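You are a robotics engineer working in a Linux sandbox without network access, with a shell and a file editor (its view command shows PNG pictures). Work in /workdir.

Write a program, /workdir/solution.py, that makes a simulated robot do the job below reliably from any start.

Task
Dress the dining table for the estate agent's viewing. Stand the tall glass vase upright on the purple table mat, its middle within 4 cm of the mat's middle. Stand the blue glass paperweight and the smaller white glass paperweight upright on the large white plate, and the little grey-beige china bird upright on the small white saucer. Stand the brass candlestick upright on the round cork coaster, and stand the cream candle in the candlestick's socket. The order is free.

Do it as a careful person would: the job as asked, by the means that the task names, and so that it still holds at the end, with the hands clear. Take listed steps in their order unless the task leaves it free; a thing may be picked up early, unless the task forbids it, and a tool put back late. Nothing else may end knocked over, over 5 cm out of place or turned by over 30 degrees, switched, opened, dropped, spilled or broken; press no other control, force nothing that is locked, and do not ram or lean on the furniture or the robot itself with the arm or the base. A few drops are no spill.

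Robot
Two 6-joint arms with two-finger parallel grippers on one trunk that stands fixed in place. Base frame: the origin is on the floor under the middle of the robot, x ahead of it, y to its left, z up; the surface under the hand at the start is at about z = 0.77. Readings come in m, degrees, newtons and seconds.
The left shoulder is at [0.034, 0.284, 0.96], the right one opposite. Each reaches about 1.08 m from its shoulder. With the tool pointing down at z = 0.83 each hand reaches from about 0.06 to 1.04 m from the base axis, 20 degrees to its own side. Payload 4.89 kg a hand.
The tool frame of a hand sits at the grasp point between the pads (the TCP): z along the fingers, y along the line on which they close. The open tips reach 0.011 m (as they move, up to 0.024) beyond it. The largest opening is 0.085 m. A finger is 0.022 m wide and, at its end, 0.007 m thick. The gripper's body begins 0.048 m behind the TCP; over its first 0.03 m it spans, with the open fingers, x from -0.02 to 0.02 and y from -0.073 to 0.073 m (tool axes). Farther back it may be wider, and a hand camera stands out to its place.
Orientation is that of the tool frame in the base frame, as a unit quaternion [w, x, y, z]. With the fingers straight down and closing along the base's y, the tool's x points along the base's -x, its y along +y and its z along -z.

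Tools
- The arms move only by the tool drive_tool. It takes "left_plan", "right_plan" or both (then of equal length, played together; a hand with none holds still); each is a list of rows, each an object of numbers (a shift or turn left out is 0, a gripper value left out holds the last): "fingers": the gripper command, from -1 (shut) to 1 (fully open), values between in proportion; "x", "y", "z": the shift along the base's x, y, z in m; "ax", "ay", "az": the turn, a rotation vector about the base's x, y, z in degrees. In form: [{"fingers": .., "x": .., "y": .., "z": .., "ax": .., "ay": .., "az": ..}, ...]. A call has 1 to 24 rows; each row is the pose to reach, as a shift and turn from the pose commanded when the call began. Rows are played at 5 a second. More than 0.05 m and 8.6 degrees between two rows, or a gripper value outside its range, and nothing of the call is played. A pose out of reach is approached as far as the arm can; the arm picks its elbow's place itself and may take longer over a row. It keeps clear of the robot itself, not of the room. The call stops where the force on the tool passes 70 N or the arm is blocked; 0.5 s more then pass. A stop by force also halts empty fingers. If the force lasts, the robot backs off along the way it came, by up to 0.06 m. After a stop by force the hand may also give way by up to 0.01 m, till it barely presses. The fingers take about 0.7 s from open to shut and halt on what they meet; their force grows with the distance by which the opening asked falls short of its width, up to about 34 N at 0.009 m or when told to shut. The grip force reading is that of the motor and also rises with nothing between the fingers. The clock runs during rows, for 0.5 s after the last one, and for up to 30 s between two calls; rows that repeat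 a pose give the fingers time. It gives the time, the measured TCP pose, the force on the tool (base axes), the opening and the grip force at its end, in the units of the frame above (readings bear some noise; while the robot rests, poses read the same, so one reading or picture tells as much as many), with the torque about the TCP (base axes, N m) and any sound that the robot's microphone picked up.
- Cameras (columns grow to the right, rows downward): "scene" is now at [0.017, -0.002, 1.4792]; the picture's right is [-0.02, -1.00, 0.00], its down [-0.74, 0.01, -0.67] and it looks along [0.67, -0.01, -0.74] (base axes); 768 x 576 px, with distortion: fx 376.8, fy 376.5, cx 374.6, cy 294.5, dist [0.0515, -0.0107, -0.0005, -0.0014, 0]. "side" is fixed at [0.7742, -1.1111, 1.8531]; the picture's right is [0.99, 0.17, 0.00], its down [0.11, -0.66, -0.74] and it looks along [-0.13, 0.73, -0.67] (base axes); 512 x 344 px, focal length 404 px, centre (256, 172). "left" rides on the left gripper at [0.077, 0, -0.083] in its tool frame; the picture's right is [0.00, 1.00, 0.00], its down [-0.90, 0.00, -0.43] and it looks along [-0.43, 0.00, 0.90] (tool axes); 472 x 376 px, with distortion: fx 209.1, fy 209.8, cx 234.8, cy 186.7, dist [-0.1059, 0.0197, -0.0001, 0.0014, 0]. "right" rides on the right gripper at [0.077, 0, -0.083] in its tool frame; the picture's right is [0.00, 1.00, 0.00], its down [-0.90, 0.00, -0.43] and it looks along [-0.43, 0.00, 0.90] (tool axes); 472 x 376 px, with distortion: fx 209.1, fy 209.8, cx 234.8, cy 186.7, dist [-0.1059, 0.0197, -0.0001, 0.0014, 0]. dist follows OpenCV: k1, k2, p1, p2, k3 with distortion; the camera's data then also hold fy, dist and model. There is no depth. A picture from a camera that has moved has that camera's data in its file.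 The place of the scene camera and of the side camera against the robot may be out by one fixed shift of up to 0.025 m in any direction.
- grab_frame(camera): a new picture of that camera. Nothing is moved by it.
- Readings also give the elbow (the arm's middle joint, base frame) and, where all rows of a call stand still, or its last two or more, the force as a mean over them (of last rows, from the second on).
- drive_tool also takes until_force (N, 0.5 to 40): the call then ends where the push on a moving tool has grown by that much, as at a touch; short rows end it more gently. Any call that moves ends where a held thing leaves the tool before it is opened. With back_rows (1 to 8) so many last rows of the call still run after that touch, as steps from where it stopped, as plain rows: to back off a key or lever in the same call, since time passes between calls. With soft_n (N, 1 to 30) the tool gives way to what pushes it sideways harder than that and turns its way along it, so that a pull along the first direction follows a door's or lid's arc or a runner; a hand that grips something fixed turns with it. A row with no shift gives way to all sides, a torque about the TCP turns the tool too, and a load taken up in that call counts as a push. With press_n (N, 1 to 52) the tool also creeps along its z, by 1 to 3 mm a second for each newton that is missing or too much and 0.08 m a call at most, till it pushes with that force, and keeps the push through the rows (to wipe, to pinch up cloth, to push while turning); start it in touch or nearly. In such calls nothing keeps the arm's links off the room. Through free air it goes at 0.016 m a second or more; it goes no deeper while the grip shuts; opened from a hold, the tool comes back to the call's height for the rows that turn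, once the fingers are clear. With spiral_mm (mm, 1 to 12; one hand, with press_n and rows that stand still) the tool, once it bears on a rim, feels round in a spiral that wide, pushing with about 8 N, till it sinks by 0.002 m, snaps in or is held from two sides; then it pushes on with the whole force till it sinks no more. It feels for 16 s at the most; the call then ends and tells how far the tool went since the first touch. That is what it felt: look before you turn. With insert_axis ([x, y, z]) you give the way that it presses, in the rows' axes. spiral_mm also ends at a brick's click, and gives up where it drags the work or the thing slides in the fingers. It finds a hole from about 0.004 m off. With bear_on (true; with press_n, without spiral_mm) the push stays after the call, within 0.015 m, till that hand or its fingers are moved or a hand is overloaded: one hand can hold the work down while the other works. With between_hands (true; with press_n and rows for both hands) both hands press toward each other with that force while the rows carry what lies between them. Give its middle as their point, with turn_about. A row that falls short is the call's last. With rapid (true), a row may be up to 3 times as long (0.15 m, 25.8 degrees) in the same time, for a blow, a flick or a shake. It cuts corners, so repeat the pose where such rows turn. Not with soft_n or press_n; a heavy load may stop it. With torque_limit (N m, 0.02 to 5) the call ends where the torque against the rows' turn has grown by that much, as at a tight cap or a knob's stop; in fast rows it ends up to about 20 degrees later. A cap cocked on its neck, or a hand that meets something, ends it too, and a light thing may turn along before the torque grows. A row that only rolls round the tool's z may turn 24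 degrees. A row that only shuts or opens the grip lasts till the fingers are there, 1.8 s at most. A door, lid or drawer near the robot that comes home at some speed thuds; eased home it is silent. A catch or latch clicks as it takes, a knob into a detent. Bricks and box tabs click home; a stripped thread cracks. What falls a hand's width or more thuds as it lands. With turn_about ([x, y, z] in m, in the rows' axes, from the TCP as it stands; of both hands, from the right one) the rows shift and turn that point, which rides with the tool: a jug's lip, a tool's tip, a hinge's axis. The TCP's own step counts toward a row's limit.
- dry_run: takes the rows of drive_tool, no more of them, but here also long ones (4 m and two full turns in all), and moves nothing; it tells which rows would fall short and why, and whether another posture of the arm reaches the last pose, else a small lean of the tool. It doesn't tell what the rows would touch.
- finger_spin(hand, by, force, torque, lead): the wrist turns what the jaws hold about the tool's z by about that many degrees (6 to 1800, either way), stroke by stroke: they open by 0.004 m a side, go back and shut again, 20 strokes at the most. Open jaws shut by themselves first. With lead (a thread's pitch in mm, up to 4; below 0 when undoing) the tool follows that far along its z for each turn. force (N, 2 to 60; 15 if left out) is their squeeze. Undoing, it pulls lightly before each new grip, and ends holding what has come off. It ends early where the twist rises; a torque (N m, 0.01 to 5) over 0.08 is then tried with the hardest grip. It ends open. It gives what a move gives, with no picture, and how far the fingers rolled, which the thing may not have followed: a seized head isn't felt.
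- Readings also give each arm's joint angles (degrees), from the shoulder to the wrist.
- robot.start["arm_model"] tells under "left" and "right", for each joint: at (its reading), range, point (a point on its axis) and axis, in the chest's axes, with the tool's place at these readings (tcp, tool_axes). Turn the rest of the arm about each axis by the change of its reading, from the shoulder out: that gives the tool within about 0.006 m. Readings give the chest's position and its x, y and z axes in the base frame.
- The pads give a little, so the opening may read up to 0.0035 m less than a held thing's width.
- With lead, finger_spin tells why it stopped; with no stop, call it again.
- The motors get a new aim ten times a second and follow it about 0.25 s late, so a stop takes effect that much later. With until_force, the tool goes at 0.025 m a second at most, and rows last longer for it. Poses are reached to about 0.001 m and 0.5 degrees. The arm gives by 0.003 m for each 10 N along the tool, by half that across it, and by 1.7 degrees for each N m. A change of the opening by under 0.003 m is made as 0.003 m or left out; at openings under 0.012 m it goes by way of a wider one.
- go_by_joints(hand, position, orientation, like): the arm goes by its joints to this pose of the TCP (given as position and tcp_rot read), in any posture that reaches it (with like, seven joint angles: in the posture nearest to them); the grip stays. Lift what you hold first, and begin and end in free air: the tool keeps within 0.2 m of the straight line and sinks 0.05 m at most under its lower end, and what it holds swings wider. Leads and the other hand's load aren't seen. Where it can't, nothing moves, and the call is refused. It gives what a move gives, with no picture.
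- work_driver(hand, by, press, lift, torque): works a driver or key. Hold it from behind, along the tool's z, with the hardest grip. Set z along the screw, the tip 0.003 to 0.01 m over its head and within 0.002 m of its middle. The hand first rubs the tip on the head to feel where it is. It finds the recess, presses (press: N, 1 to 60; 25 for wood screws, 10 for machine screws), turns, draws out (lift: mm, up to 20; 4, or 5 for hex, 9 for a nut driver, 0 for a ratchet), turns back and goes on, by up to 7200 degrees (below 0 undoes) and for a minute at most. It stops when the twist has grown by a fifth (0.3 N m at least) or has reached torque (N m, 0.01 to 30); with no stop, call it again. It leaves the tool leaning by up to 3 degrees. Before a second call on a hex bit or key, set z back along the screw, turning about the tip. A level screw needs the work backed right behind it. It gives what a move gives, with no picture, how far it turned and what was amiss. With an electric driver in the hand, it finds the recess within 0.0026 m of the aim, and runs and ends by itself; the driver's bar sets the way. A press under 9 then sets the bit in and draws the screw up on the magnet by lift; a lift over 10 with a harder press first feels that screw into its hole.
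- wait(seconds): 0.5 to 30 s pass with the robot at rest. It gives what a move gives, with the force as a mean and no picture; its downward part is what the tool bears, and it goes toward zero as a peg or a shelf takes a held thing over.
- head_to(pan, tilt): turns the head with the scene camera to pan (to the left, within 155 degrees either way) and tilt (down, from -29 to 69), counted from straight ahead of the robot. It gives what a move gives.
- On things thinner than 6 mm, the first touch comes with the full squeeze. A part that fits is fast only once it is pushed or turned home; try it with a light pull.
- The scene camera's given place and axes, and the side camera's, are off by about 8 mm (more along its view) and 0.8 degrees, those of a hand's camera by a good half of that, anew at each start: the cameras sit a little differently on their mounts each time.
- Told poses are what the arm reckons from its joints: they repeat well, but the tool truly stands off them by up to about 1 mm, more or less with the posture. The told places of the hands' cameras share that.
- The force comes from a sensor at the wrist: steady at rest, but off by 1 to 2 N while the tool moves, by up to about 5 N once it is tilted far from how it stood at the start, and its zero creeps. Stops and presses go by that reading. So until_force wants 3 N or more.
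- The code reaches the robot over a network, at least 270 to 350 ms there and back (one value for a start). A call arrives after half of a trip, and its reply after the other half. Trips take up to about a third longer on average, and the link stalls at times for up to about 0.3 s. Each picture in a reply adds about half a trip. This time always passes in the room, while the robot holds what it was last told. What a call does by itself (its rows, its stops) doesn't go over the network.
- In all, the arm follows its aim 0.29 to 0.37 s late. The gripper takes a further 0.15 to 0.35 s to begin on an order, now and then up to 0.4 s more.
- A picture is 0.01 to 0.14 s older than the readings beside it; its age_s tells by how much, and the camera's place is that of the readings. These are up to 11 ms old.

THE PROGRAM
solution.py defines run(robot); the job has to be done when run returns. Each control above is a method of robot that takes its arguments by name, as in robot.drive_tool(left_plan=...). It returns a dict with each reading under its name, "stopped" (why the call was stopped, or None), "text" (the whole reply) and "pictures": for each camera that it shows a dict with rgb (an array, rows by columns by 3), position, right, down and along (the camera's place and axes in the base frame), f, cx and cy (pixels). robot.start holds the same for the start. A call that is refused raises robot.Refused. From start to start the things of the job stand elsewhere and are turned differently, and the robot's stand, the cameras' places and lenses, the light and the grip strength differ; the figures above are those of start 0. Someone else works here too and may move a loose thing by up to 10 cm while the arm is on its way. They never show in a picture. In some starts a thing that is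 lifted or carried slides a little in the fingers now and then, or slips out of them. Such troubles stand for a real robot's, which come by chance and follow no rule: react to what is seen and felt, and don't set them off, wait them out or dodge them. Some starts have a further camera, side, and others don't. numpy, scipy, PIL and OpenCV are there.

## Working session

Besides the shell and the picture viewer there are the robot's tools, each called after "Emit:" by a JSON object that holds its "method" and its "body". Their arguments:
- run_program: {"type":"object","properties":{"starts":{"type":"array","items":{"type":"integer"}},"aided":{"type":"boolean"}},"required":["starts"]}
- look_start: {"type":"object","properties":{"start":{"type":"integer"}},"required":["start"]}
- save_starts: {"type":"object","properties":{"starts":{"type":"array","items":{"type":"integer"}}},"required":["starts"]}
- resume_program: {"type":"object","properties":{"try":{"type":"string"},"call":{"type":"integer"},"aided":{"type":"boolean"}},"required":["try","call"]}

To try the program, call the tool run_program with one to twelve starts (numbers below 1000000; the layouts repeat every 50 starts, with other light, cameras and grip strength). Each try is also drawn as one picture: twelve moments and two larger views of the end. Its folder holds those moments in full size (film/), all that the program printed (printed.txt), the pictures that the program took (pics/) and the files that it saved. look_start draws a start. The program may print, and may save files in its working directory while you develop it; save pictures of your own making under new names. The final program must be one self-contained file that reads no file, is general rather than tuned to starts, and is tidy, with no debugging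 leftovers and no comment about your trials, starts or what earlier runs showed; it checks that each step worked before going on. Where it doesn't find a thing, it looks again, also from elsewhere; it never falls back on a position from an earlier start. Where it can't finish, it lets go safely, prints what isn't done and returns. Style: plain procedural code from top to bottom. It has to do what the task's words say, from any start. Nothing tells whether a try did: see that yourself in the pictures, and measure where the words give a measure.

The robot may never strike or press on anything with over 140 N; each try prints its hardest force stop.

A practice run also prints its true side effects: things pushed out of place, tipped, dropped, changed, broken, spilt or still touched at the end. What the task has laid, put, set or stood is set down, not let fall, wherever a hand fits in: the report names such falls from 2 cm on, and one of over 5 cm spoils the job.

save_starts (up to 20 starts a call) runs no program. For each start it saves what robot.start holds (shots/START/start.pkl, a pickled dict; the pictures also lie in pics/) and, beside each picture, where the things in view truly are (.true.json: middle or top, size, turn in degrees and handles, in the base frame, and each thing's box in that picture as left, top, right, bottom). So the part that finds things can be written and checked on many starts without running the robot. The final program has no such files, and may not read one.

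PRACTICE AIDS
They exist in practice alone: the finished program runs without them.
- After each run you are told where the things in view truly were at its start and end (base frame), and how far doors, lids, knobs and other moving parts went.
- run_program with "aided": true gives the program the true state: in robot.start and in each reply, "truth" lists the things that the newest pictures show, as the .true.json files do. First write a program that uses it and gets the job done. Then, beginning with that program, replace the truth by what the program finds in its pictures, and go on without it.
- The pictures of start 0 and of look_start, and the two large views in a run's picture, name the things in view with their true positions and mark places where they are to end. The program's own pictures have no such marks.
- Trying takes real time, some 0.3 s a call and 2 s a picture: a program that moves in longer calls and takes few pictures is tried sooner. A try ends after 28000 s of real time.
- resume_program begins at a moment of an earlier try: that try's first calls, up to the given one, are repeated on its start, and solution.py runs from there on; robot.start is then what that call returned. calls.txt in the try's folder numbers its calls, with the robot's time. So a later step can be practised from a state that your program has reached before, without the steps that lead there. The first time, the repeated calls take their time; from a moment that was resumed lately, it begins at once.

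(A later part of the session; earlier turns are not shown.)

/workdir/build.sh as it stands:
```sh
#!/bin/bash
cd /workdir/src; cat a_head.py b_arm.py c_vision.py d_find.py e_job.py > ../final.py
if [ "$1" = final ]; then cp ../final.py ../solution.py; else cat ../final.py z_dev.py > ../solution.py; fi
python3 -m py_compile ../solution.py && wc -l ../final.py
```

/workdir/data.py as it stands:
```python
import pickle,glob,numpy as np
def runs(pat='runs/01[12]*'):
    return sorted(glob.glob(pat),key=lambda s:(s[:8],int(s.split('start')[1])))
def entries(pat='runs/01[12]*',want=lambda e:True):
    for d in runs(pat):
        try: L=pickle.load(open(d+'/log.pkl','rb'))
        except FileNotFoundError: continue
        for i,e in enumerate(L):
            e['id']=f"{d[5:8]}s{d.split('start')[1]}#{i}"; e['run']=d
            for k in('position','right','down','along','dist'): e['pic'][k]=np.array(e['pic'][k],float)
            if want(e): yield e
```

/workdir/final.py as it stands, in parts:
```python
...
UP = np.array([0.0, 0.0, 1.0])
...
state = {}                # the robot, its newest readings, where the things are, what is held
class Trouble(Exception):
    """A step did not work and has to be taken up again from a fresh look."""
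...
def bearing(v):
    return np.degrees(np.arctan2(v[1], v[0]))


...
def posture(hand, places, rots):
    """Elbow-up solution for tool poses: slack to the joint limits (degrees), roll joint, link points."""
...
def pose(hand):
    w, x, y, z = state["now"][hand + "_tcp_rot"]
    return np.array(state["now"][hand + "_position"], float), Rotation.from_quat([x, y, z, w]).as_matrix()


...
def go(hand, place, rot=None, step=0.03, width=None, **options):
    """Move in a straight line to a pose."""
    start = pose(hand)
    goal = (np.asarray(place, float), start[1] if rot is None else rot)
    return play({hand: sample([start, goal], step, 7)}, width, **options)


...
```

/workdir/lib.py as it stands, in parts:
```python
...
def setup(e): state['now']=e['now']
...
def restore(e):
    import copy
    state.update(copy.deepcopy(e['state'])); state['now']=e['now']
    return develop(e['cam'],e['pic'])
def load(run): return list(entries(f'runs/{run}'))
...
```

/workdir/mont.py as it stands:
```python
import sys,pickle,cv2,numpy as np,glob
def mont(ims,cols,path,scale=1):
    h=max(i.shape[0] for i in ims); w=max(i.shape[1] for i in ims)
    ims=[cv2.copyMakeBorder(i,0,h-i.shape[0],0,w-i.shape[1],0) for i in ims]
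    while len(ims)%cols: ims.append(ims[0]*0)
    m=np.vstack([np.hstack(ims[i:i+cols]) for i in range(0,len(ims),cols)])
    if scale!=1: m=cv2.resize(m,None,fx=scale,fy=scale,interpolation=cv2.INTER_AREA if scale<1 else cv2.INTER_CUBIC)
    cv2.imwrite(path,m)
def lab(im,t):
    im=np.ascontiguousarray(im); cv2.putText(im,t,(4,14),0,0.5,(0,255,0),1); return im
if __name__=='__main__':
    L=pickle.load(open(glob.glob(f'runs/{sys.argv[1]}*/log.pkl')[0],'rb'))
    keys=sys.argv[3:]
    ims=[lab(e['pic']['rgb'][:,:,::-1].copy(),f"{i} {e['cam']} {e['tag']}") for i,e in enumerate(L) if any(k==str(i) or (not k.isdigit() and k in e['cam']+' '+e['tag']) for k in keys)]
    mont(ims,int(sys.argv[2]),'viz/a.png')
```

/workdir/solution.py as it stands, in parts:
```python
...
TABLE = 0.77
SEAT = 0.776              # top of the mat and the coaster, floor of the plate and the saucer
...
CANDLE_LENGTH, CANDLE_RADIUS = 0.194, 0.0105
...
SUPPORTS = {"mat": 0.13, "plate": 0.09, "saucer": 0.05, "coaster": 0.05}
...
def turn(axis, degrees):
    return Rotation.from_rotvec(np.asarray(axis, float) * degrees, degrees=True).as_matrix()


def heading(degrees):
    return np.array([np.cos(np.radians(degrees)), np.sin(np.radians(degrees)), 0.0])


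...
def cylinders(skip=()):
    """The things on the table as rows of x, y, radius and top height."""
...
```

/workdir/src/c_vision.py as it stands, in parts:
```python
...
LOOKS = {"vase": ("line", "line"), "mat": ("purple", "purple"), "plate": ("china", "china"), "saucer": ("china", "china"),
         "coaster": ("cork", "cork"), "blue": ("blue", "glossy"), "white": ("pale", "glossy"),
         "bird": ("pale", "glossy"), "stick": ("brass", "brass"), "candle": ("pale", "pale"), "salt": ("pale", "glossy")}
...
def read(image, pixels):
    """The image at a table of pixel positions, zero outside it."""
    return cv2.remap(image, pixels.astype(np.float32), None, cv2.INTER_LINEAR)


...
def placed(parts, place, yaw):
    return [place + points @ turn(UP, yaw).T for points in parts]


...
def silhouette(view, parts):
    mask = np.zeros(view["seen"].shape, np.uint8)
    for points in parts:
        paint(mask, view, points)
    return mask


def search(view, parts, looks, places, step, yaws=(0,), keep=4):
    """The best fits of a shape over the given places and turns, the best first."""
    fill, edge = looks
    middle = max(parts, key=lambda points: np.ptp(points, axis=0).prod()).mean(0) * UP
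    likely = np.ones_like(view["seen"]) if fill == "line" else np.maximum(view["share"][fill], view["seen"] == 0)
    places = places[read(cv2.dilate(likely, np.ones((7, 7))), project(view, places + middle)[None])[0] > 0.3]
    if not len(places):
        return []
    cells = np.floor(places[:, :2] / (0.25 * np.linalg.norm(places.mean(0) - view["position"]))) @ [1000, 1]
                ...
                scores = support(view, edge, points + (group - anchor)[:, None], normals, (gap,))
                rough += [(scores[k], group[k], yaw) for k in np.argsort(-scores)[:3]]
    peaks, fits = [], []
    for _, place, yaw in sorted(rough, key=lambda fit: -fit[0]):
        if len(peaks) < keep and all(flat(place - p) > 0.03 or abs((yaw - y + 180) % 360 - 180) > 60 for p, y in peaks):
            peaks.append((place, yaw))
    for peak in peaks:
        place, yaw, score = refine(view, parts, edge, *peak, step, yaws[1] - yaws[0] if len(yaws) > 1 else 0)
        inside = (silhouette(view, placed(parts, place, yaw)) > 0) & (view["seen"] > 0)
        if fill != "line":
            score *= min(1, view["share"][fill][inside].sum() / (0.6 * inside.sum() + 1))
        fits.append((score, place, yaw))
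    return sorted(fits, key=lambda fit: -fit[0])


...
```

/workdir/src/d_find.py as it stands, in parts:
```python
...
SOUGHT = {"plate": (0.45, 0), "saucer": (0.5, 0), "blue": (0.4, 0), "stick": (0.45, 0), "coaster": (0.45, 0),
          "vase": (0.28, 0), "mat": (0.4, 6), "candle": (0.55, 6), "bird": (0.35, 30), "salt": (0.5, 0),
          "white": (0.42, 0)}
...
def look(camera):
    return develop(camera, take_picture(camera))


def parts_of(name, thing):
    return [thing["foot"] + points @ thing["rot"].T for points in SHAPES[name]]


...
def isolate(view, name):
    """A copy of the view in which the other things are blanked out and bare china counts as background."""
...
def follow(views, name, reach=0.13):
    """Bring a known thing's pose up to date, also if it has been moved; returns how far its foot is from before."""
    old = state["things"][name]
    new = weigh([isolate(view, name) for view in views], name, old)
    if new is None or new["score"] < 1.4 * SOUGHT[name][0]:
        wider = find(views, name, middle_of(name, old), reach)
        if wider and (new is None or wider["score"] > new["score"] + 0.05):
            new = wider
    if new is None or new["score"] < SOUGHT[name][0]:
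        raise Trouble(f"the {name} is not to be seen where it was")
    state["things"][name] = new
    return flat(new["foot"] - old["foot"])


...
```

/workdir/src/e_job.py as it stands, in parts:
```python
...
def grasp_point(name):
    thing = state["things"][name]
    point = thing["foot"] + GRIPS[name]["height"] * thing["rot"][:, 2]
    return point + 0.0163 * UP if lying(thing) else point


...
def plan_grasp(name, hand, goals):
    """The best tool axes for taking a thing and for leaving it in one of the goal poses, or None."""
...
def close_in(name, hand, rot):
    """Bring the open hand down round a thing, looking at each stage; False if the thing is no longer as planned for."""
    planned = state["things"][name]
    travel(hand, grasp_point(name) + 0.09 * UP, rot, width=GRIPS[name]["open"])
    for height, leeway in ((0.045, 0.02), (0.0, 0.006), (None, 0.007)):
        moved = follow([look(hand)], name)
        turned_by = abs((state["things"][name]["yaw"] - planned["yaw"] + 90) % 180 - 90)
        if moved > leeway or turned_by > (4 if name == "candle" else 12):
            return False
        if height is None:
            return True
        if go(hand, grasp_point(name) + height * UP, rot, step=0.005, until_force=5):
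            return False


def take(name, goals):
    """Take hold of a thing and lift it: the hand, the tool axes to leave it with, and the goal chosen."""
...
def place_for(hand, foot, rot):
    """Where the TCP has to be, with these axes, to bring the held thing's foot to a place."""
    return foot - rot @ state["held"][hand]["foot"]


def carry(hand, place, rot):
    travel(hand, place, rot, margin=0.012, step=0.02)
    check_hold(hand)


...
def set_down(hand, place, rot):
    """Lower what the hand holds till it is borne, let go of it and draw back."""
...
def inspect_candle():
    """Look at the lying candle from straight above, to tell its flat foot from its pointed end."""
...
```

View /workdir/viz/a.png

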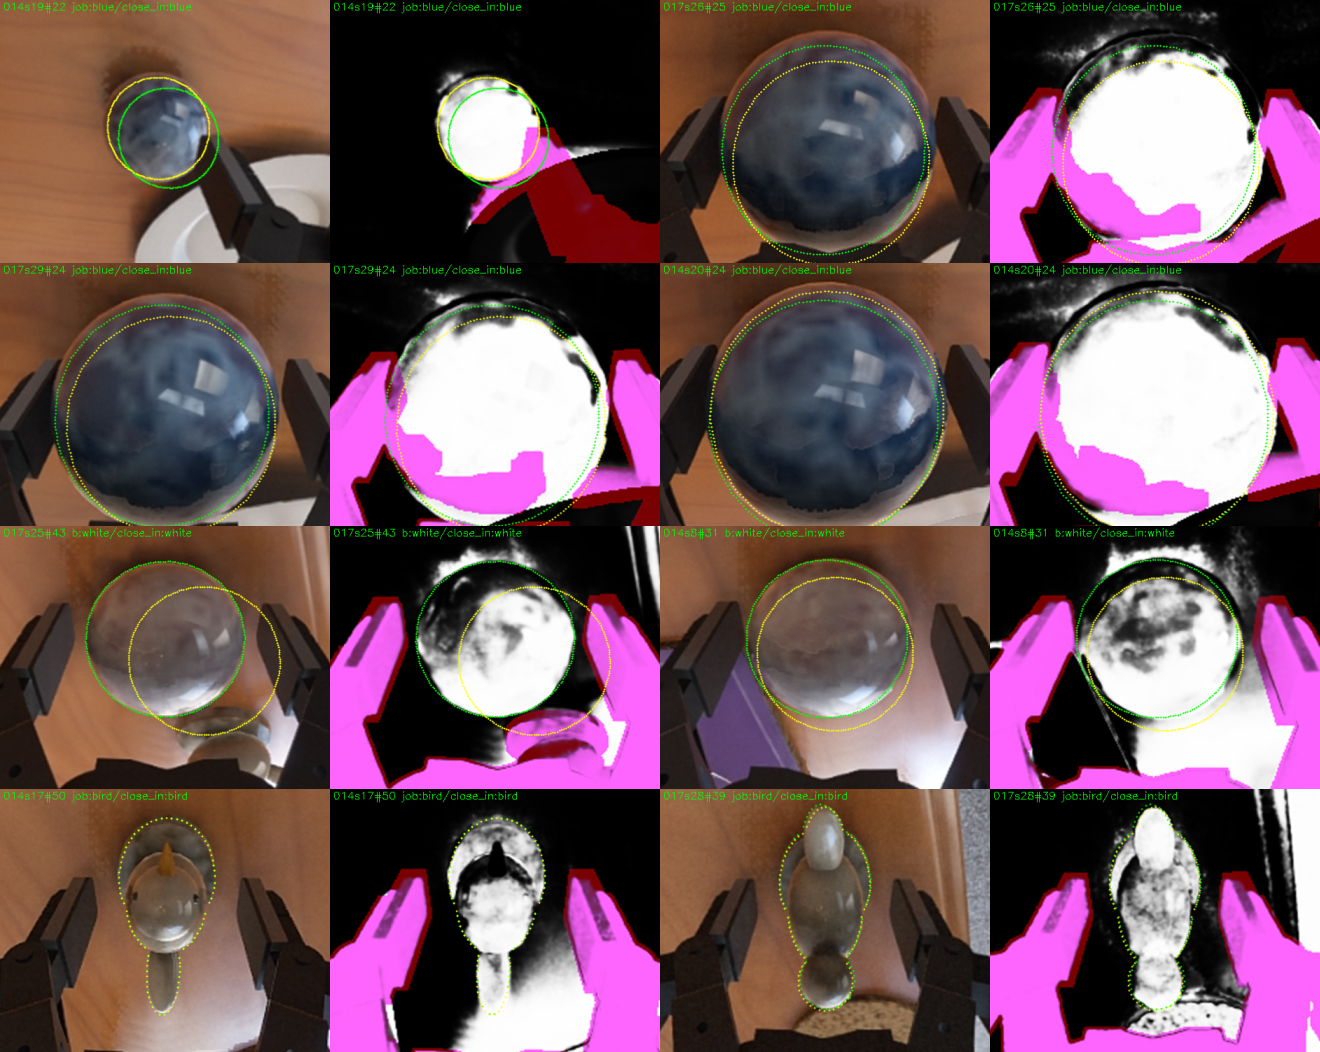

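```bash
cd /workdir && for r in 017_start14 017_start25 017_start29 017_start31 014_start5; do echo == $r; grep -B4 -A1 "held thing left" runs/$r/trace.txt | cut -c1-230; done; grep -l "held thing left" runs/0*/trace.txt | tr '\n' ' '; for f in runs/01[2347]*/trace.txt; do awk -v f=$f '/^>> /{t=$2} /held thing left/{print f,t,$1,$2,$5}' $f; done
```

```text
== 017_start14
   pic 45 left
   = follow stick 0.0006 <[0.6914, 0.1658, 0.77] y0 s0.85 ax[0.0, 0.0, 1.0]>
   = close_in stick left True 
199.7 l1 [0.6909, 0.1657, 0.9046] F[0.1, -1.1, 0.9] w0.0281 
201.7 l5 [0.6905, 0.1661, 0.9445] F[0.1, -0.6, -0.2] w0.0169 row 5 (left hand): the held thing left the tool;  stick[0.689, 0.165, 0.84] y70 t0 f0.77
   ! do_job the stick has slipped out of the fingers
== 017_start25
   pic 56 left
   = follow stick 0.0014 <[0.7809, 0.4883, 0.77] y0 s0.90 ax[0.0, 0.0, 1.0]>
   = close_in stick left True 
232.5 l1 [0.7825, 0.4891, 0.9037] F[1.2, -0.8, 1.3] w0.0275 
234.6 l5 [0.7822, 0.4891, 0.9442] F[-0.4, -0.2, -0.6] w0.0168 row 5 (left hand): the held thing left the tool;  stick[0.778, 0.487, 0.84] y145 t0 f0.77
   ! do_job the stick has slipped out of the fingers
== 017_start29
   pic 45 left
   = follow stick 0.0003 <[0.7529, 0.1552, 0.77] y0 s0.89 ax[0.0, 0.0, 1.0]>
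   = close_in stick left True 
193.4 l1 [0.7524, 0.1555, 0.9041] F[-0.5, -0.5, 0.2] w0.0276 
195.2 l5 [0.7528, 0.1558, 0.9447] F[-0.3, 0.2, -0.1] w0.0164 row 5 (left hand): the held thing left the tool; 
   ! do_job the stick has slipped out of the fingers
== 017_start31
>> do_job:stick/glance
   pic 47 scene
   = follow coaster 0.0005 <[0.5877, 0.0586, 0.77] y0 s0.96 ax[0.0, 0.0, 1.0]>
   = glance coaster 0.0005 
203.5 l12 [0.6483, 0.1676, 0.9443] F[-0.2, 0.0, -0.6] w0.0164 row 6 (left hand): the held thing left the tool;  stick[0.678, 0.224, 0.84] y-173 t0 f0.77
   ! do_job the left hand was held up: stopped in row 6 (left hand): the held thing left the tool; the commanded pose is now the measured one
>> let_go
== 014_start5
>> do_job:stick/glance
   pic 47 scene
   = follow coaster 0.0010 <[0.5743, 0.1936, 0.77] y0 s0.89 ax[0.0, 0.0, 1.0]>
   = glance coaster 0.0010 
212.2 l9 [0.6383, 0.1998, 0.9363] F[0.1, -0.4, 0.3] w0.0168 row 6 (left hand): the held thing left the tool;  stick[0.698, 0.2, 0.843] y83 t3 f0.77
   ! do_job the left hand was held up: stopped in row 6 (left hand): the held thing left the tool; the commanded pose is now the measured one
>> let_go
runs/012_start11/trace.txt runs/012_start8/trace.txt runs/014_start17/trace.txt runs/014_start5/trace.txt runs/017_start14/trace.txt runs/017_start25/trace.txt runs/017_start29/trace.txt runs/017_start31/trace.txt runs/012_start11/trace.txt  57.3 drive -0.2926,
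runs/012_start8/trace.txt  57.5 drive -0.4347,
runs/012_start8/trace.txt  60.5 drive -0.3975,
runs/014_start17/trace.txt do_job:vase/glance 65.7 l5 1.1263]
runs/014_start5/trace.txt do_job:stick/glance 212.2 l9 0.9363]
runs/014_start5/trace.txt do_job:stick/glance ! do_job hand
runs/017_start14/trace.txt do_job:stick/close_in:stick 201.7 l5 0.9445]
runs/017_start25/trace.txt do_job:stick/close_in:stick 234.6 l5 0.9442]
runs/017_start29/trace.txt do_job:stick/close_in:stick 195.2 l5 0.9447]
runs/017_start31/trace.txt do_job:stick/glance 203.5 l12 0.9443]
runs/017_start31/trace.txt do_job:stick/glance ! do_job hand
```

```bash
cd /workdir && python3 - <<'E'
p='src/e_job.py'; s=open(p).read()
def rep(a,b):
    global s
    assert s.count(a)==1,(a,s.count(a)); s=s.replace(a,b)
rep('''    for height, leeway in ((0.045, 0.02), (0.0, 0.006), (None, 0.007)):
''','''    for height, leeway in ((0.045, 0.02), (0.0, 0.006)):
''')
rep('''        if height is None:
            return True
        if go(hand, grasp_point(name) + height * UP, rot, step=0.005, until_force=5):
            return False
''','''        if go(hand, grasp_point(name) + height * UP, rot, step=0.005, until_force=5):
            return False
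    return filled(isolate(look(hand), name), parts_of(name, state["things"][name]), LOOKS[name][0]) > 0.2
''')
open(p,'w').write(s)
p='src/c_vision.py'; s=open(p).read()
rep('''def search(view, parts, looks''','''def filled(view, parts, colour):
    """The share of a shape's silhouette that has this colour."""
    inside = (silhouette(view, parts) > 0) & (view["seen"] > 0)
    return float(view["share"][colour][inside].sum() / (inside.sum() + 1))


def search(view, parts, looks''')
rep('''        inside = (silhouette(view, placed(parts, place, yaw)) > 0) & (view["seen"] > 0)
        if fill != "line":
            score *= min(1, view["share"][fill][inside].sum() / (0.6 * inside.sum() + 1))
''','''        if fill != "line":
            score *= min(1, filled(view, placed(parts, place, yaw), fill) / 0.6)
''')
open(p,'w').write(s)
p='src/d_find.py'; s=open(p).read()
rep('''    if new is None or new["score"] < SOUGHT[name][0]:
        raise Trouble(f"the {name} is not''','''    if new is None or new["score"] < 0.8 * SOUGHT[name][0]:
        raise Trouble(f"the {name} is not''')
open(p,'w').write(s)
E
cat > t18.py <<'E'
from lib import *
import glob,sys,collections
R=collections.defaultdict(list)
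for d in sorted(glob.glob('runs/01[47]_*')):
    L=load(d[5:])
    for e in L:
        t=e['tag']; n=t.split(':')[-1]
        if 'close_in' not in t or n not in e['truth']: continue
        state['now']=e['now']; state.update(e['state'])
        if np.linalg.norm(pose(e['cam'])[0]-grasp_point(n))>.01: continue
        v=isolate(restore(e),n); T=state['things'][n]
        R[n].append((round(filled(v,parts_of(n,T),LOOKS[n][0]),2),e['id']))
for n in R: print(n,len(R[n]),sorted(R[n])[:4])
E
python3 t18.py
```

```text
blue 24 [(0.6, '014s12#24'), (0.62, '017s24#24'), (0.63, '014s3#24'), (0.64, '017s28#25')]
white 29 [(0.58, '017s25#37'), (0.58, '017s25#43'), (0.59, '014s8#31'), (0.59, '017s25#31')]
bird 24 [(0.36, '014s17#50'), (0.38, '017s28#39'), (0.4, '014s16#38'), (0.4, '017s30#38')]
stick 29 [(0.79, '017s26#46'), (0.8, '017s27#45'), (0.81, '014s14#51'), (0.81, '014s20#45')]
candle 25 [(0.79, '014s16#54'), (0.81, '014s8#60'), (0.83, '014s14#59'), (0.83, '017s14#59')]
```

```bash
cd /workdir && sed -i 's/LOOKS\[name\]\[0\]) > 0.2$/LOOKS[name][0]) > 0.15/' src/e_job.py && grep -h -o "replan [a-z]*" runs/01[347]*/printed.txt | sort | uniq -c; cat > src/z_scramble.py <<'E'

_job=do_job; _done=[]
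def do_job(name):
    if name=='candle' and not _done:
        _done.append(1)
        rng=np.random.default_rng(int(abs(state['things']['blue']['foot'][0])*1e6))
        inspect_candle()
        obstacles=np.r_[cylinders(skip=('candle',)),[(*state['things'][n]['foot'][:2],r+0.0,SEAT) for n,r in SUPPORTS.items() if n in state['things']]]
        for _ in range(300):
            yaw=rng.uniform(0,360); mid=np.array([state['edge']+rng.uniform(.05,.3),rng.uniform(-.15,.6),TABLE+CANDLE_RADIUS])
            line=mid[:2]+np.linspace(-.1,.1,11)[:,None]*heading(yaw)[:2]
            room=(np.linalg.norm(line[:,None]-obstacles[:,:2],axis=2)-obstacles[:,2]).min()
            g=[{'foot':mid-.097*heading(yaw),'rot':turn(UP,yaw)@turn([0,1,0],90)}]
            if room>.02 and plan_grasp('candle','left',g): break
        print('scramble',round(yaw),mid.round(2),round(room,3))
        hand,rot,goal=take('candle',lambda:g)
        carry(hand,place_for(hand,goal['foot'],rot)+.03*UP,rot)
        set_down(hand,place_for(hand,goal['foot'],rot),rot)
        del state['things']['candle']
        raise Trouble('scrambled')
    _job(name)
E
./build.sh && cat src/z_scramble.py >> solution.py
```

```text
      1 replan bird
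      5 replan blue
     17 replan candle
      2 replan stick
      3 replan white
1386 ../final.py
```

Emit:
{"method": "run_program", "body": {"starts": [34,35,36,37,38,39,40,41,42,43], "aided": true}}

```text
start 34: the program ran to its end; ended at 361 s after 190 calls; force stops 0; side effects: none; picture: runs/018_start34/film.png
truly, at the start (base frame, m): tall glass vase middle [0.732, 0.044, 0.939], turned 2.0 degrees; table mat middle [0.94, 0.01, 0.773], turned -90.0 degrees; glass paperweight middle [0.76, -0.224, 0.805], turned -140.0 degrees; dinner plate middle [0.824, -0.473, 0.782], turned 180.0 degrees; glass paperweight middle [0.589, -0.227, 0.793], turned -124.0 degrees; china bird middle [0.549, -0.08, 0.796], turned 20.0 degrees; saucer middle [0.909, 0.415, 0.78], turned -91.0 degrees; brass candlestick middle [0.753, 0.313, 0.84], turned 29.0 degrees; coaster middle [0.581, 0.082, 0.773], turned -117.0 degrees; dinner candle middle [0.573, 0.31, 0.78], turned -90.0 degrees; left candlestick's socket top [0.753, 0.313, 0.882], turned 29.0 degrees; salt shaker middle [0.65, 0.5, 0.814], turned -90.0 degrees
truly, at the end (base frame, m): tall glass vase middle [0.952, 0.009, 0.945], turned 8.0 degrees; table mat middle [0.94, 0.01, 0.773], turned -90.0 degrees; glass paperweight middle [0.864, -0.476, 0.812], turned -136.0 degrees; dinner plate middle [0.824, -0.473, 0.782], turned 180.0 degrees; glass paperweight middle [0.776, -0.471, 0.799], turned -123.0 degrees; china bird middle [0.908, 0.416, 0.802], turned 8.0 degrees; saucer middle [0.909, 0.415, 0.78], turned -91.0 degrees; brass candlestick middle [0.576, 0.083, 0.845], turned -21.0 degrees; coaster middle [0.581, 0.082, 0.773], turned -117.0 degrees; dinner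 candle middle [0.625, 0.432, 0.781], turned -84.0 degrees; left candlestick's socket top [0.576, 0.083, 0.887], turned -21.0 degrees; salt shaker middle [0.65, 0.5, 0.814], turned -90.0 degrees
STOP 207.3 do_job:stick stopped in row 5 (left hand): the held thing left the tool; the comman
Trouble: the left hand was held up: stopped in row 5 (left hand): the held thing left the tool; the commanded pose is now the measured one
scramble 182 [0.62 0.45 0.78] 0.032
Trouble: scrambled
Trouble: no clear way for the left hand
Trouble: no clear way for the left hand
replan candle Trouble: no clear way for the left hand
Trouble: no clear way for the left hand
Trouble: no clear way for the left hand
Trouble: no clear way for the left hand
Trouble: no clear way for the left hand
Trouble: no clear way for the left hand
Trouble: no clear way for the left hand
Trouble: no clear way for the left hand
Trouble: no clear way for the left hand
Not done: the candle does not stand on the stick.
real 888 robot 360.8

start 35: the program ran to its end; ended at 364 s after 186 calls; force stops 0; side effects: none; picture: runs/018_start35/film.png
truly, at the start (base frame, m): tall glass vase middle [0.697, -0.058, 0.939], turned -77.0 degrees; table mat middle [0.99, -0.04, 0.773], turned -90.0 degrees; glass paperweight middle [0.583, -0.498, 0.805], turned -91.0 degrees; dinner plate middle [0.88, -0.34, 0.782], turned -90.0 degrees; glass paperweight middle [0.639, -0.289, 0.793], turned 179.0 degrees; china bird middle [0.68, -0.181, 0.796], turned -4.0 degrees; saucer middle [0.903, 0.361, 0.78], turned 90.0 degrees; brass candlestick middle [0.814, 0.204, 0.84], turned -37.0 degrees; coaster middle [0.622, 0.123, 0.773], turned -116.0 degrees; dinner candle middle [0.623,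 0.26, 0.78], turned -90.0 degrees; left candlestick's socket top [0.814, 0.204, 0.882], turned -37.0 degrees; salt shaker middle [0.7, 0.45, 0.814], turned -90.0 degrees
truly, at the end (base frame, m): tall glass vase middle [0.995, -0.041, 0.945], turned -74.0 degrees; table mat middle [0.99, -0.04, 0.773], turned -90.0 degrees; glass paperweight middle [0.921, -0.337, 0.812], turned -91.0 degrees; dinner plate middle [0.88, -0.34, 0.782], turned -90.0 degrees; glass paperweight middle [0.834, -0.346, 0.799], turned 169.0 degrees; china bird middle [0.895, 0.361, 0.802], turned -6.0 degrees; saucer middle [0.903, 0.361, 0.78], turned 90.0 degrees; brass candlestick middle [0.623, 0.122, 0.845], turned -37.0 degrees; coaster middle [0.622, 0.123, 0.773], turned -116.0 degrees; dinner candle middle [0.622, 0.122, 0.988], turned 51.0 degrees; left candlestick's socket top [0.623, 0.122, 0.887], turned -37.0 degrees
scramble 293 [0.7  0.2  0.78] 0.046
Trouble: scrambled
replan candle replan candle poke -0.6 poke 22.0 real 845 robot 363.4

start 36: the program ran to its end; ended at 404 s after 205 calls; force stops 0; side effects: none; picture: runs/018_start36/film.png
truly, at the start (base frame, m): tall glass vase middle [0.799, -0.07, 0.939], turned -180.0 degrees; table mat middle [0.99, -0.04, 0.773], turned -90.0 degrees; glass paperweight middle [0.603, -0.473, 0.805], turned -21.0 degrees; dinner plate middle [0.88, -0.362, 0.782], turned -87.0 degrees; glass paperweight middle [0.655, -0.275, 0.793], turned -107.0 degrees; china bird middle [0.613, -0.054, 0.796], turned -67.0 degrees; saucer middle [0.94, 0.323, 0.78], turned -122.0 degrees; brass candlestick middle [0.792, 0.092, 0.84], turned -67.0 degrees; coaster middle [0.654, 0.138, 0.773], turned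 0.0 degrees; dinner candle middle [0.623, 0.26, 0.78], turned -90.0 degrees; left candlestick's socket top [0.792, 0.092, 0.882], turned -67.0 degrees; salt shaker middle [0.7, 0.45, 0.814], turned -90.0 degrees
truly, at the end (base frame, m): tall glass vase middle [0.982, -0.045, 0.945], turned 177.0 degrees; table mat middle [0.99, -0.04, 0.773], turned -90.0 degrees; glass paperweight middle [0.921, -0.359, 0.812], turned -21.0 degrees; dinner plate middle [0.88, -0.362, 0.782], turned -87.0 degrees; glass paperweight middle [0.835, -0.369, 0.799], turned -97.0 degrees; china bird middle [0.932, 0.326, 0.802], turned -24.0 degrees; saucer middle [0.94, 0.323, 0.78], turned -122.0 degrees; brass candlestick middle [0.655, 0.14, 0.845], turned -67.0 degrees; coaster middle [0.654, 0.138, 0.773], turned 0.0 degrees; dinner candle middle [0.726, 0.585, 0.781], turned -89.0 degrees; left candlestick's socket top [0.655, 0.14, 0.887], turned -67.0 degrees; salt shaker middle [0.7, 0.45, 0.814], turned -90.0 degrees
scramble 23 [0.78 0.09 0.78] 0.046
Trouble: scrambled
Trouble: no clear way for the left hand
Trouble: no clear way for the left hand
Trouble: no clear way for the left hand
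Trouble: no clear way for the left hand
Trouble: no clear way for the left hand
Trouble: no clear way for the left hand
Trouble: no clear way for the left hand
Trouble: no clear way for the left hand
Trouble: no clear way for the left hand
Trouble: no clear way for the left hand
Not done: the candle does not stand on the stick.
real 858 robot 403.4

start 37: the program ran to its end; ended at 362 s after 192 calls; force stops 0; side effects: none; picture: runs/018_start37/film.png
truly, at the start (base frame, m): tall glass vase middle [0.719, -0.005, 0.939], turned -83.0 degrees; table mat middle [0.94, 0.06, 0.773], turned -90.0 degrees; glass paperweight middle [0.579, -0.304, 0.805], turned 128.0 degrees; dinner plate middle [0.843, -0.287, 0.782], turned 1.0 degrees; glass paperweight middle [0.641, -0.164, 0.793], turned -118.0 degrees; china bird middle [0.604, 0.039, 0.796], turned -88.0 degrees; saucer middle [0.908, 0.369, 0.78], turned -167.0 degrees; brass candlestick middle [0.741, 0.317, 0.84], turned -10.0 degrees; coaster middle [0.592, 0.154, 0.773], turned 167.0 degrees; dinner candle middle [0.573, 0.36, 0.78], turned -90.0 degrees; left candlestick's socket top [0.741, 0.317, 0.882], turned -10.0 degrees; salt shaker middle [0.65, 0.55, 0.814], turned -90.0 degrees
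truly, at the end (base frame, m): tall glass vase middle [0.958, 0.06, 0.945], turned -78.0 degrees; table mat middle [0.94, 0.06, 0.773], turned -90.0 degrees; glass paperweight middle [0.88, -0.281, 0.812], turned 138.0 degrees; dinner plate middle [0.843, -0.287, 0.782], turned 1.0 degrees; glass paperweight middle [0.794, -0.297, 0.799], turned -122.0 degrees; china bird middle [0.9, 0.371, 0.802], turned -11.0 degrees; saucer middle [0.908, 0.369, 0.78], turned -167.0 degrees; brass candlestick middle [0.59, 0.156, 0.845], turned -10.0 degrees; coaster middle [0.592, 0.154, 0.773], turned 167.0 degrees; dinner candle middle [0.591, 0.156, 0.988], turned 53.0 degrees; left candlestick's socket top [0.59, 0.156, 0.887], turned -10.0 degrees; salt shaker middle [0.65, 0.55, 0.814], turned -90.0 degrees
scramble 347 [0.71 0.3  0.78] 0.058
Trouble: scrambled
poke 21.4 real 860 robot 362.0

start 38: the program ran to its end; ended at 362 s after 192 calls; force stops 0; side effects: none; picture: runs/018_start38/film.png
truly, at the start (base frame, m): tall glass vase middle [0.68, 0.011, 0.939], turned -49.0 degrees; table mat middle [0.89, 0.06, 0.773], turned -90.0 degrees; glass paperweight middle [0.491, -0.379, 0.805], turned -50.0 degrees; dinner plate middle [0.749, -0.33, 0.782], turned -90.0 degrees; glass paperweight middle [0.54, -0.184, 0.793], turned 137.0 degrees; china bird middle [0.499, -0.075, 0.796], turned -101.0 degrees; saucer middle [0.848, 0.394, 0.78], turned -8.0 degrees; brass candlestick middle [0.701, 0.233, 0.84], turned 159.0 degrees; coaster middle [0.561, 0.246, 0.773], turned 64.0 degrees; dinner candle middle [0.523, 0.36, 0.78], turned -90.0 degrees; left candlestick's socket top [0.701, 0.233, 0.882], turned 159.0 degrees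; salt shaker middle [0.6, 0.55, 0.814], turned -90.0 degrees
truly, at the end (base frame, m): tall glass vase middle [0.884, 0.059, 0.945], turned -45.0 degrees; table mat middle [0.89, 0.06, 0.773], turned -90.0 degrees; glass paperweight middle [0.79, -0.325, 0.812], turned -50.0 degrees; dinner plate middle [0.749, -0.33, 0.782], turned -90.0 degrees; glass paperweight middle [0.704, -0.338, 0.799], turned -173.0 degrees; china bird middle [0.84, 0.396, 0.802], turned -11.0 degrees; saucer middle [0.848, 0.394, 0.78], turned -8.0 degrees; brass candlestick middle [0.563, 0.246, 0.845], turned 159.0 degrees; coaster middle [0.562, 0.246, 0.773], turned 64.0 degrees; dinner candle middle [0.564, 0.249, 0.988], turned 52.0 degrees; left candlestick's socket top [0.563, 0.246, 0.887], turned 159.0 degrees; salt shaker middle [0.6, 0.55, 0.814], turned -90.0 degrees
scramble 91 [0.59 0.01 0.78] 0.088
Trouble: scrambled
poke -0.6 poke -2.7 poke 2.3 poke 21.6 real 789 robot 361.8

start 39: the program ran to its end; ended at 343 s after 180 calls; force stops 0; side effects: none; picture: runs/018_start39/film.png
truly, at the start (base frame, m): tall glass vase middle [0.75, 0.01, 0.939], turned -90.0 degrees; table mat middle [0.94, 0.01, 0.773], turned -90.0 degrees; glass paperweight middle [0.595, -0.549, 0.805], turned 24.0 degrees; dinner plate middle [0.831, -0.332, 0.782], turned -90.0 degrees; glass paperweight middle [0.635, -0.28, 0.793], turned 144.0 degrees; china bird middle [0.607, 0.008, 0.796], turned -170.0 degrees; saucer middle [0.838, 0.345, 0.78], turned 84.0 degrees; brass candlestick middle [0.754, 0.159, 0.84], turned 144.0 degrees; coaster middle [0.613, 0.111, 0.773], turned -167.0 degrees; dinner candle middle [0.573, 0.31, 0.78], turned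 -90.0 degrees; left candlestick's socket top [0.754, 0.159, 0.882], turned 144.0 degrees; salt shaker middle [0.65, 0.5, 0.814], turned -90.0 degrees
truly, at the end (base frame, m): tall glass vase middle [0.931, 0.011, 0.945], turned -89.0 degrees; table mat middle [0.94, 0.01, 0.773], turned -90.0 degrees; glass paperweight middle [0.869, -0.326, 0.812], turned 24.0 degrees; dinner plate middle [0.831, -0.332, 0.782], turned -90.0 degrees; glass paperweight middle [0.784, -0.34, 0.799], turned 154.0 degrees; china bird middle [0.847, 0.346, 0.802], turned -167.0 degrees; saucer middle [0.838, 0.345, 0.78], turned 84.0 degrees; brass candlestick middle [0.613, 0.115, 0.845], turned 144.0 degrees; coaster middle [0.613, 0.111, 0.773], turned -167.0 degrees; dinner candle middle [0.612, 0.115, 0.987], turned 50.0 degrees; left candlestick's socket top [0.613, 0.115, 0.887], turned 144.0 degrees; salt shaker middle [0.65, 0.5, 0.814], turned -90.0 degrees
scramble 205 [0.67 0.43 0.78] 0.06
replan candle Trouble: scrambled
poke 0.7 poke 22.6 real 803 robot 342.7

start 40: the program ran to its end; ended at 330 s after 159 calls; force stops 0; side effects: none; picture: runs/018_start40/film.png
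truly, at the start (base frame, m): tall glass vase middle [0.679, -0.041, 0.939], turned 35.0 degrees; table mat middle [0.89, 0.01, 0.773], turned -90.0 degrees; glass paperweight middle [0.536, -0.339, 0.805], turned 47.0 degrees; dinner plate middle [0.764, -0.459, 0.782], turned -77.0 degrees; glass paperweight middle [0.516, -0.223, 0.793], turned 3.0 degrees; china bird middle [0.498, -0.105, 0.796], turned 98.0 degrees; saucer middle [0.878, 0.246, 0.78], turned 2.0 degrees; brass candlestick middle [0.723, 0.339, 0.84], turned -76.0 degrees; coaster middle [0.503, 0.121, 0.773], turned -142.0 degrees; dinner candle middle [0.523, 0.31, 0.78], turned -90.0 degrees; left candlestick's socket top [0.723, 0.339, 0.882], turned -76.0 degrees; salt shaker middle [0.6, 0.5, 0.814], turned -90.0 degrees
truly, at the end (base frame, m): tall glass vase middle [0.9, 0.009, 0.945], turned 37.0 degrees; table mat middle [0.89, 0.01, 0.773], turned -90.0 degrees; glass paperweight middle [0.807, -0.458, 0.812], turned 60.0 degrees; dinner plate middle [0.764, -0.459, 0.782], turned -77.0 degrees; glass paperweight middle [0.72, -0.462, 0.799], turned 33.0 degrees; china bird middle [0.884, 0.243, 0.802], turned 161.0 degrees; saucer middle [0.878, 0.246, 0.78], turned 2.0 degrees; brass candlestick middle [0.505, 0.122, 0.845], turned -77.0 degrees; coaster middle [0.503, 0.121, 0.773], turned -142.0 degrees; dinner candle middle [0.563, 0.64, 0.78], turned -90.0 degrees; left candlestick's socket top [0.505, 0.122, 0.887], turned -77.0 degrees; salt shaker middle [0.6, 0.5, 0.814], turned -90.0 degrees
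scramble 345 [0.66 0.14 0.78] 0.028
Trouble: scrambled
Trouble: no clear way for the left hand
Trouble: no clear way for the left hand
Trouble: no clear way for the left hand
Trouble: no clear way for the left hand
Trouble: no clear way for the left hand
Trouble: no clear way for the left hand
Trouble: no clear way for the left hand
Trouble: no clear way for the left hand
Trouble: no clear way for the left hand
Trouble: no clear way for the left hand
Trouble: no clear way for the left hand
Not done: the candle does not stand on the stick.
real 704 robot 329.9

start 41: the program ran to its end; ended at 319 s after 167 calls; force stops 0; side effects: none; picture: runs/018_start41/film.png
truly, at the start (base frame, m): tall glass vase middle [0.694, -0.059, 0.939], turned 1.0 degrees; table mat middle [0.89, 0.01, 0.773], turned -90.0 degrees; glass paperweight middle [0.498, -0.426, 0.805], turned 82.0 degrees; dinner plate middle [0.708, -0.292, 0.782], turned 86.0 degrees; glass paperweight middle [0.491, -0.321, 0.793], turned -76.0 degrees; china bird middle [0.49, 0.133, 0.796], turned -95.0 degrees; saucer middle [0.87, 0.26, 0.78], turned -90.0 degrees; brass candlestick middle [0.671, 0.402, 0.84], turned 89.0 degrees; coaster middle [0.703, 0.244, 0.773], turned 107.0 degrees; dinner candle middle [0.523, 0.31, 0.78], turned -90.0 degrees; left candlestick's socket top [0.671, 0.402, 0.882], turned 89.0 degrees; salt shaker middle [0.6, 0.5, 0.814], turned -90.0 degrees
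truly, at the end (base frame, m): tall glass vase middle [0.888, 0.014, 0.945], turned 2.0 degrees; table mat middle [0.89, 0.01, 0.773], turned -90.0 degrees; glass paperweight middle [0.748, -0.282, 0.812], turned 52.0 degrees; dinner plate middle [0.708, -0.292, 0.782], turned 86.0 degrees; glass paperweight middle [0.664, -0.305, 0.799], turned -65.0 degrees; china bird middle [0.864, 0.264, 0.802], turned -19.0 degrees; saucer middle [0.87, 0.26, 0.78], turned -90.0 degrees; brass candlestick middle [0.706, 0.248, 0.845], turned 89.0 degrees; coaster middle [0.704, 0.244, 0.773], turned 107.0 degrees; dinner candle middle [0.705, 0.249, 0.988], turned 36.0 degrees; left candlestick's socket top [0.706, 0.248, 0.887], turned 89.0 degrees; salt shaker middle [0.6, 0.5, 0.814], turned -90.0 degrees
scramble 157 [0.66 0.57 0.78] 0.062
Trouble: scrambled
poke 22.1 real 688 robot 318.8

start 42: the program ran to its end; ended at 350 s after 187 calls; force stops 0; side effects: none; picture: runs/018_start42/film.png
truly, at the start (base frame, m): tall glass vase middle [0.791, -0.033, 0.939], turned 101.0 degrees; table mat middle [0.99, 0.01, 0.773], turned -90.0 degrees; glass paperweight middle [0.591, -0.324, 0.805], turned 23.0 degrees; dinner plate middle [0.863, -0.451, 0.782], turned 16.0 degrees; glass paperweight middle [0.642, -0.157, 0.793], turned -48.0 degrees; china bird middle [0.813, 0.107, 0.796], turned 3.0 degrees; saucer middle [0.917, 0.344, 0.78], turned 171.0 degrees; brass candlestick middle [0.636, 0.075, 0.84], turned 61.0 degrees; coaster middle [0.647, 0.209, 0.773], turned 10.0 degrees; dinner candle middle [0.623, 0.31, 0.78], turned -90.0 degrees; left candlestick's socket top [0.636, 0.075, 0.882], turned 61.0 degrees
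truly, at the end (base frame, m): tall glass vase middle [0.982, 0.01, 0.945], turned 103.0 degrees; table mat middle [0.99, 0.01, 0.773], turned -90.0 degrees; glass paperweight middle [0.905, -0.451, 0.812], turned 23.0 degrees; dinner plate middle [0.863, -0.451, 0.782], turned 16.0 degrees; glass paperweight middle [0.818, -0.452, 0.799], turned -48.0 degrees; china bird middle [0.91, 0.344, 0.802], turned 4.0 degrees; saucer middle [0.917, 0.344, 0.78], turned 171.0 degrees; brass candlestick middle [0.648, 0.21, 0.845], turned 60.0 degrees; coaster middle [0.648, 0.209, 0.773], turned 10.0 degrees; dinner candle middle [0.647, 0.211, 0.988], turned 50.0 degrees; left candlestick's socket top [0.648, 0.21, 0.887], turned 60.0 degrees
replan stick scramble 93 [0.79 0.21 0.78] 0.058
Trouble: scrambled
poke 2.2 poke -0.3 poke 22.0 real 764 robot 350.1

start 43: the program ran to its end; ended at 334 s after 173 calls; force stops 0; side effects: none; picture: runs/018_start43/film.png
truly, at the start (base frame, m): tall glass vase middle [0.741, -0.118, 0.939], turned -1.0 degrees; table mat middle [0.94, -0.04, 0.773], turned -90.0 degrees; glass paperweight middle [0.618, -0.47, 0.805], turned -111.0 degrees; dinner plate middle [0.837, -0.409, 0.782], turned -83.0 degrees; glass paperweight middle [0.559, -0.207, 0.793], turned 97.0 degrees; china bird middle [0.532, -0.034, 0.796], turned -74.0 degrees; saucer middle [0.857, 0.332, 0.78], turned -126.0 degrees; brass candlestick middle [0.763, 0.16, 0.84], turned -176.0 degrees; coaster middle [0.7, 0.019, 0.773], turned 81.0 degrees; dinner candle middle [0.573, 0.26, 0.78], turned -90.0 degrees; left candlestick's socket top [0.763, 0.16, 0.882], turned -176.0 degrees
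truly, at the end (base frame, m): tall glass vase middle [0.93, -0.038, 0.945], turned -5.0 degrees; table mat middle [0.94, -0.04, 0.773], turned -90.0 degrees; glass paperweight middle [0.875, -0.408, 0.812], turned -111.0 degrees; dinner plate middle [0.837, -0.409, 0.782], turned -83.0 degrees; glass paperweight middle [0.789, -0.413, 0.799], turned 98.0 degrees; china bird middle [0.849, 0.335, 0.802], turned -21.0 degrees; saucer middle [0.857, 0.332, 0.78], turned -126.0 degrees; brass candlestick middle [0.699, 0.024, 0.845], turned -176.0 degrees; coaster middle [0.701, 0.019, 0.773], turned 81.0 degrees; dinner candle middle [0.699, 0.025, 0.988], turned 52.0 degrees; left candlestick's socket top [0.699, 0.024, 0.887], turned -176.0 degrees; salt shaker middle [0.65, 0.45, 0.814], turned -90.0 degrees
scramble 210 [ 0.55 -0.11  0.78] 0.055
Trouble: scrambled
poke 21.4 real 697 robot 333.3
```

```bash
cd /workdir && for s in 34 36 40; do echo == $s; awk '/! do_job scrambled|>> do_job:candle\/set_down/{f=1} f' runs/018_start$s/trace.txt | grep -v "pic \|^    [a-z]\|^$\|take_stock" | cut -c1-170 | head -42 | tail -34; done
```

```text
== 34
== 36
== 40
```

```bash
cd /workdir && for s in 34 36 40; do echo == $s; grep -v "pic \|^    [a-z]\|^$\|take_stock" runs/018_start$s/trace.txt | grep -m3 -B9 "no clear way" | cut -c1-170 | head -28; done
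```

```text
== 34
312.7 l9 [0.6265, 0.4332, 0.8418] F[-0.6, 0.7, 1.0] w0.04 
   = follow candle 0.0008 <[0.7181, 0.4514, 0.7805] y192 s0.87 ax[-0.9785, -0.2064, 0.0]>
316.0 l9 [0.6266, 0.4312, 0.797] F[-0.7, 0.9, 1.6] w0.04 
   = close_in candle left True 
318.3 l1 [0.6265, 0.432, 0.7973] F[-0.6, 1.3, 1.7] w0.0209 
320.0 l4 [0.6264, 0.432, 0.8271] F[-0.1, 1.5, 0.5] w0.0209  candle[0.625, 0.431, 0.81] y-84 t90 f0.798
>> do_job:candle/glance
   = follow stick 0.0058 <[0.57, 0.0826, 0.776] y0 s0.93 ax[0.0, 0.0, 1.0]>
   = glance stick 0.0058 
   ! do_job no clear way for the left hand
--
324.3 l1 [0.6265, 0.4319, 0.8324] F[-1.1, 0.8, 0.1] w0.0209  candle[0.625, 0.431, 0.816] y-84 t90 f0.803
>> let_go/set_down
326.4 l6 [0.6267, 0.4318, 0.8094] F[-0.6, 1.3, 0.6] w0.0209  candle[0.625, 0.431, 0.793] y-84 t90 f0.78
329.5 l17 [0.6262, 0.4318, 0.7973] F[-0.8, 0.9, 1.6] w0.0209 row 11 (left hand): the force on the tool changed candle[0.625, 0.431, 0.78] y-84 t90 f0.768
331.2 l1 [0.6262, 0.4317, 0.7973] F[-1.1, 0.8, 0.9] w0.0396 
333.0 l4 [0.5698, 0.4263, 0.8531] F[0.1, 1.8, 0.2] w0.0396 
336.4 l12 [0.5697, 0.426, 1.0206] F[0.1, 0.9, -0.1] w0.0396 
>> let_go
>> survey
   ! survey no clear way for the left hand
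--
>> do_job:candle/close_in:candle
348.4 l13 [0.6503, 0.4363, 0.9143] F[-0.8, 0.2, -0.4] w0.0405 
351.9 l13 [0.6269, 0.4354, 0.8872] F[-0.6, 1.6, 0.9] w0.0405 
   = follow candle 0.0094 <[0.711, 0.4425, 0.7805] y-174 s0.84 ax[-0.9951, -0.0986, 0.0]>
355.4 l10 [0.6168, 0.4333, 0.8419] F[0.1, 1.3, 0.2] w0.0405 
   = follow candle 0.0079 <[0.7189, 0.4423, 0.7805] y-175 s0.84 ax[-0.9955, -0.0949, 0.0]>
== 36
319.1 l10 [0.7294, 0.5832, 0.8412] F[1.0, 1.0, 0.7] w0.04 
   = follow candle 0.0006 <[0.8231, 0.5828, 0.7805] y-180 s0.91 ax[-1.0, -0.003, 0.0]>
322.5 l9 [0.7295, 0.5824, 0.7974] F[0.9, 0.5, 0.7] w0.04 
   = close_in candle left True 
324.6 l1 [0.7294, 0.5824, 0.7976] F[1.1, 0.7, 1.0] w0.0207  candle[0.727, 0.582, 0.78] y-89 t90 f0.769
326.5 l4 [0.7292, 0.582, 0.8276] F[0.7, 0.8, -0.4] w0.0207  candle[0.727, 0.582, 0.81] y-89 t90 f0.799
>> do_job:candle/glance
   = follow stick 0.0027 <[0.6519, 0.1407, 0.776] y0 s0.93 ax[0.0, 0.0, 1.0]>
   = glance stick 0.0027 
   ! do_job no clear way for the left hand
--
330.9 l1 [0.7296, 0.5821, 0.8333] F[1.1, 1.0, 0.5] w0.0207  candle[0.727, 0.582, 0.816] y-89 t90 f0.804
>> let_go/set_down
333.1 l6 [0.7297, 0.5827, 0.8093] F[1.0, 0.7, 0.3] w0.0207  candle[0.727, 0.582, 0.792] y-89 t90 f0.781
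336.1 l16 [0.7295, 0.583, 0.7976] F[0.4, 0.9, 1.5] w0.0207 row 11 (left hand): the force on the tool changed candle[0.727, 0.582, 0.78] y-89 t90 f0.769
337.9 l1 [0.7295, 0.583, 0.7976] F[0.8, 1.1, 0.8] w0.0409  candle[0.727, 0.585, 0.781] y-89 t90 f0.769
339.7 l4 [0.6727, 0.5819, 0.8537] F[1.0, 1.0, 0.1] w0.0409 
343.1 l12 [0.6731, 0.5821, 1.0201] F[0.9, 0.9, 0.2] w0.0409 
>> let_go
>> survey
   ! survey no clear way for the left hand
>> do_job:candle
>> do_job:candle/inspect_candle
347.3 l13 [0.7255, 0.5823, 0.9804] F[0.5, 0.9, -0.1] w0.0848 
350.9 l13 [0.7789, 0.5824, 0.9402] F[-0.4, -0.3, -0.3] w0.0848 
   = follow candle 0.0036 <[0.8231, 0.5874, 0.7805] y-179 s0.97 ax[-0.9999, -0.0106, 0.0]>
>> do_job:candle/close_in:candle
   ! close_in no clear way for the left hand
== 40
309.0 l17 [0.5464, 0.3688, 0.897] F[1.0, 0.5, -0.9] w0.0209  candle[0.554, 0.369, 0.882] y94 t70 f0.838
313.4 l17 [0.4856, 0.5211, 0.8973] F[0.6, -0.1, -0.3] w0.0209  candle[0.485, 0.525, 0.881] y-146 t85 f0.86
317.4 l15 [0.5664, 0.6397, 0.8273] F[0.2, 0.5, -0.9] w0.0209  candle[0.564, 0.639, 0.811] y-91 t90 f0.798
>> do_job:candle/turn_candle_round/set_down
319.4 l5 [0.5661, 0.6405, 0.8091] F[0.1, 0.3, -0.8] w0.0209  candle[0.563, 0.64, 0.792] y-90 t90 f0.78
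322.4 l16 [0.566, 0.6404, 0.7969] F[0.6, 0.0, 0.0] w0.0209 row 11 (left hand): the force on the tool changed candle[0.563, 0.64, 0.78] y-90 t90 f0.769
324.4 l1 [0.566, 0.6404, 0.7969] F[0.4, 0.0, -0.3] w0.0403 
326.3 l4 [0.5663, 0.6405, 0.8767] F[0.1, 0.2, -0.5] w0.0403 
>> do_job:candle/inspect_candle
   ! inspect_candle no clear way for the left hand
   ! do_job no clear way for the left hand
>> let_go
329.9 l10 [0.5662, 0.6402, 1.02] F[-0.1, 0.1, -0.7] w0.0403 
>> let_go
>> survey
   ! survey no clear way for the left hand
```

```bash
cd /workdir && cat > t19.py <<'E'
from lib import *
import glob
S=pickle.load(open('shots/0/start.pkl','rb'))
m=S['arm_model']['left']; 
print([(j['at'],j['range']) for j in (m['joints'] if isinstance(m,dict) and 'joints' in m else m)] )
for d in ['017_start24','017_start25','018_start34','018_start36','018_start40']:
    L=load(d); last=None
    for i,e in enumerate(L):
        if 'candle' in e['tag'] and e['cam']=='left':
            setup(e); p,r=pose('left'); s,ro,_=posture('left',p[None],r[None])
            k=(e['tag'],round(ro[0]/8))
            if k!=last: print(d,i,e['tag'][7:],p.round(2),'yaw',round(bearing(-r[:,0])),'slack',s[0].round(),'roll',ro[0].round(),e['now']['left_joint angles'])
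            last=k
E
python3 t19.py | cut -c1-190 | head -50
```

```text
Traceback (most recent call last):
  File "/workdir/t19.py", line 5, in <module>
    print([(j['at'],j['range']) for j in (m['joints'] if isinstance(m,dict) and 'joints' in m else m)] )
            ~^^^^^^
TypeError: string indices must be integers, not 'str'
```

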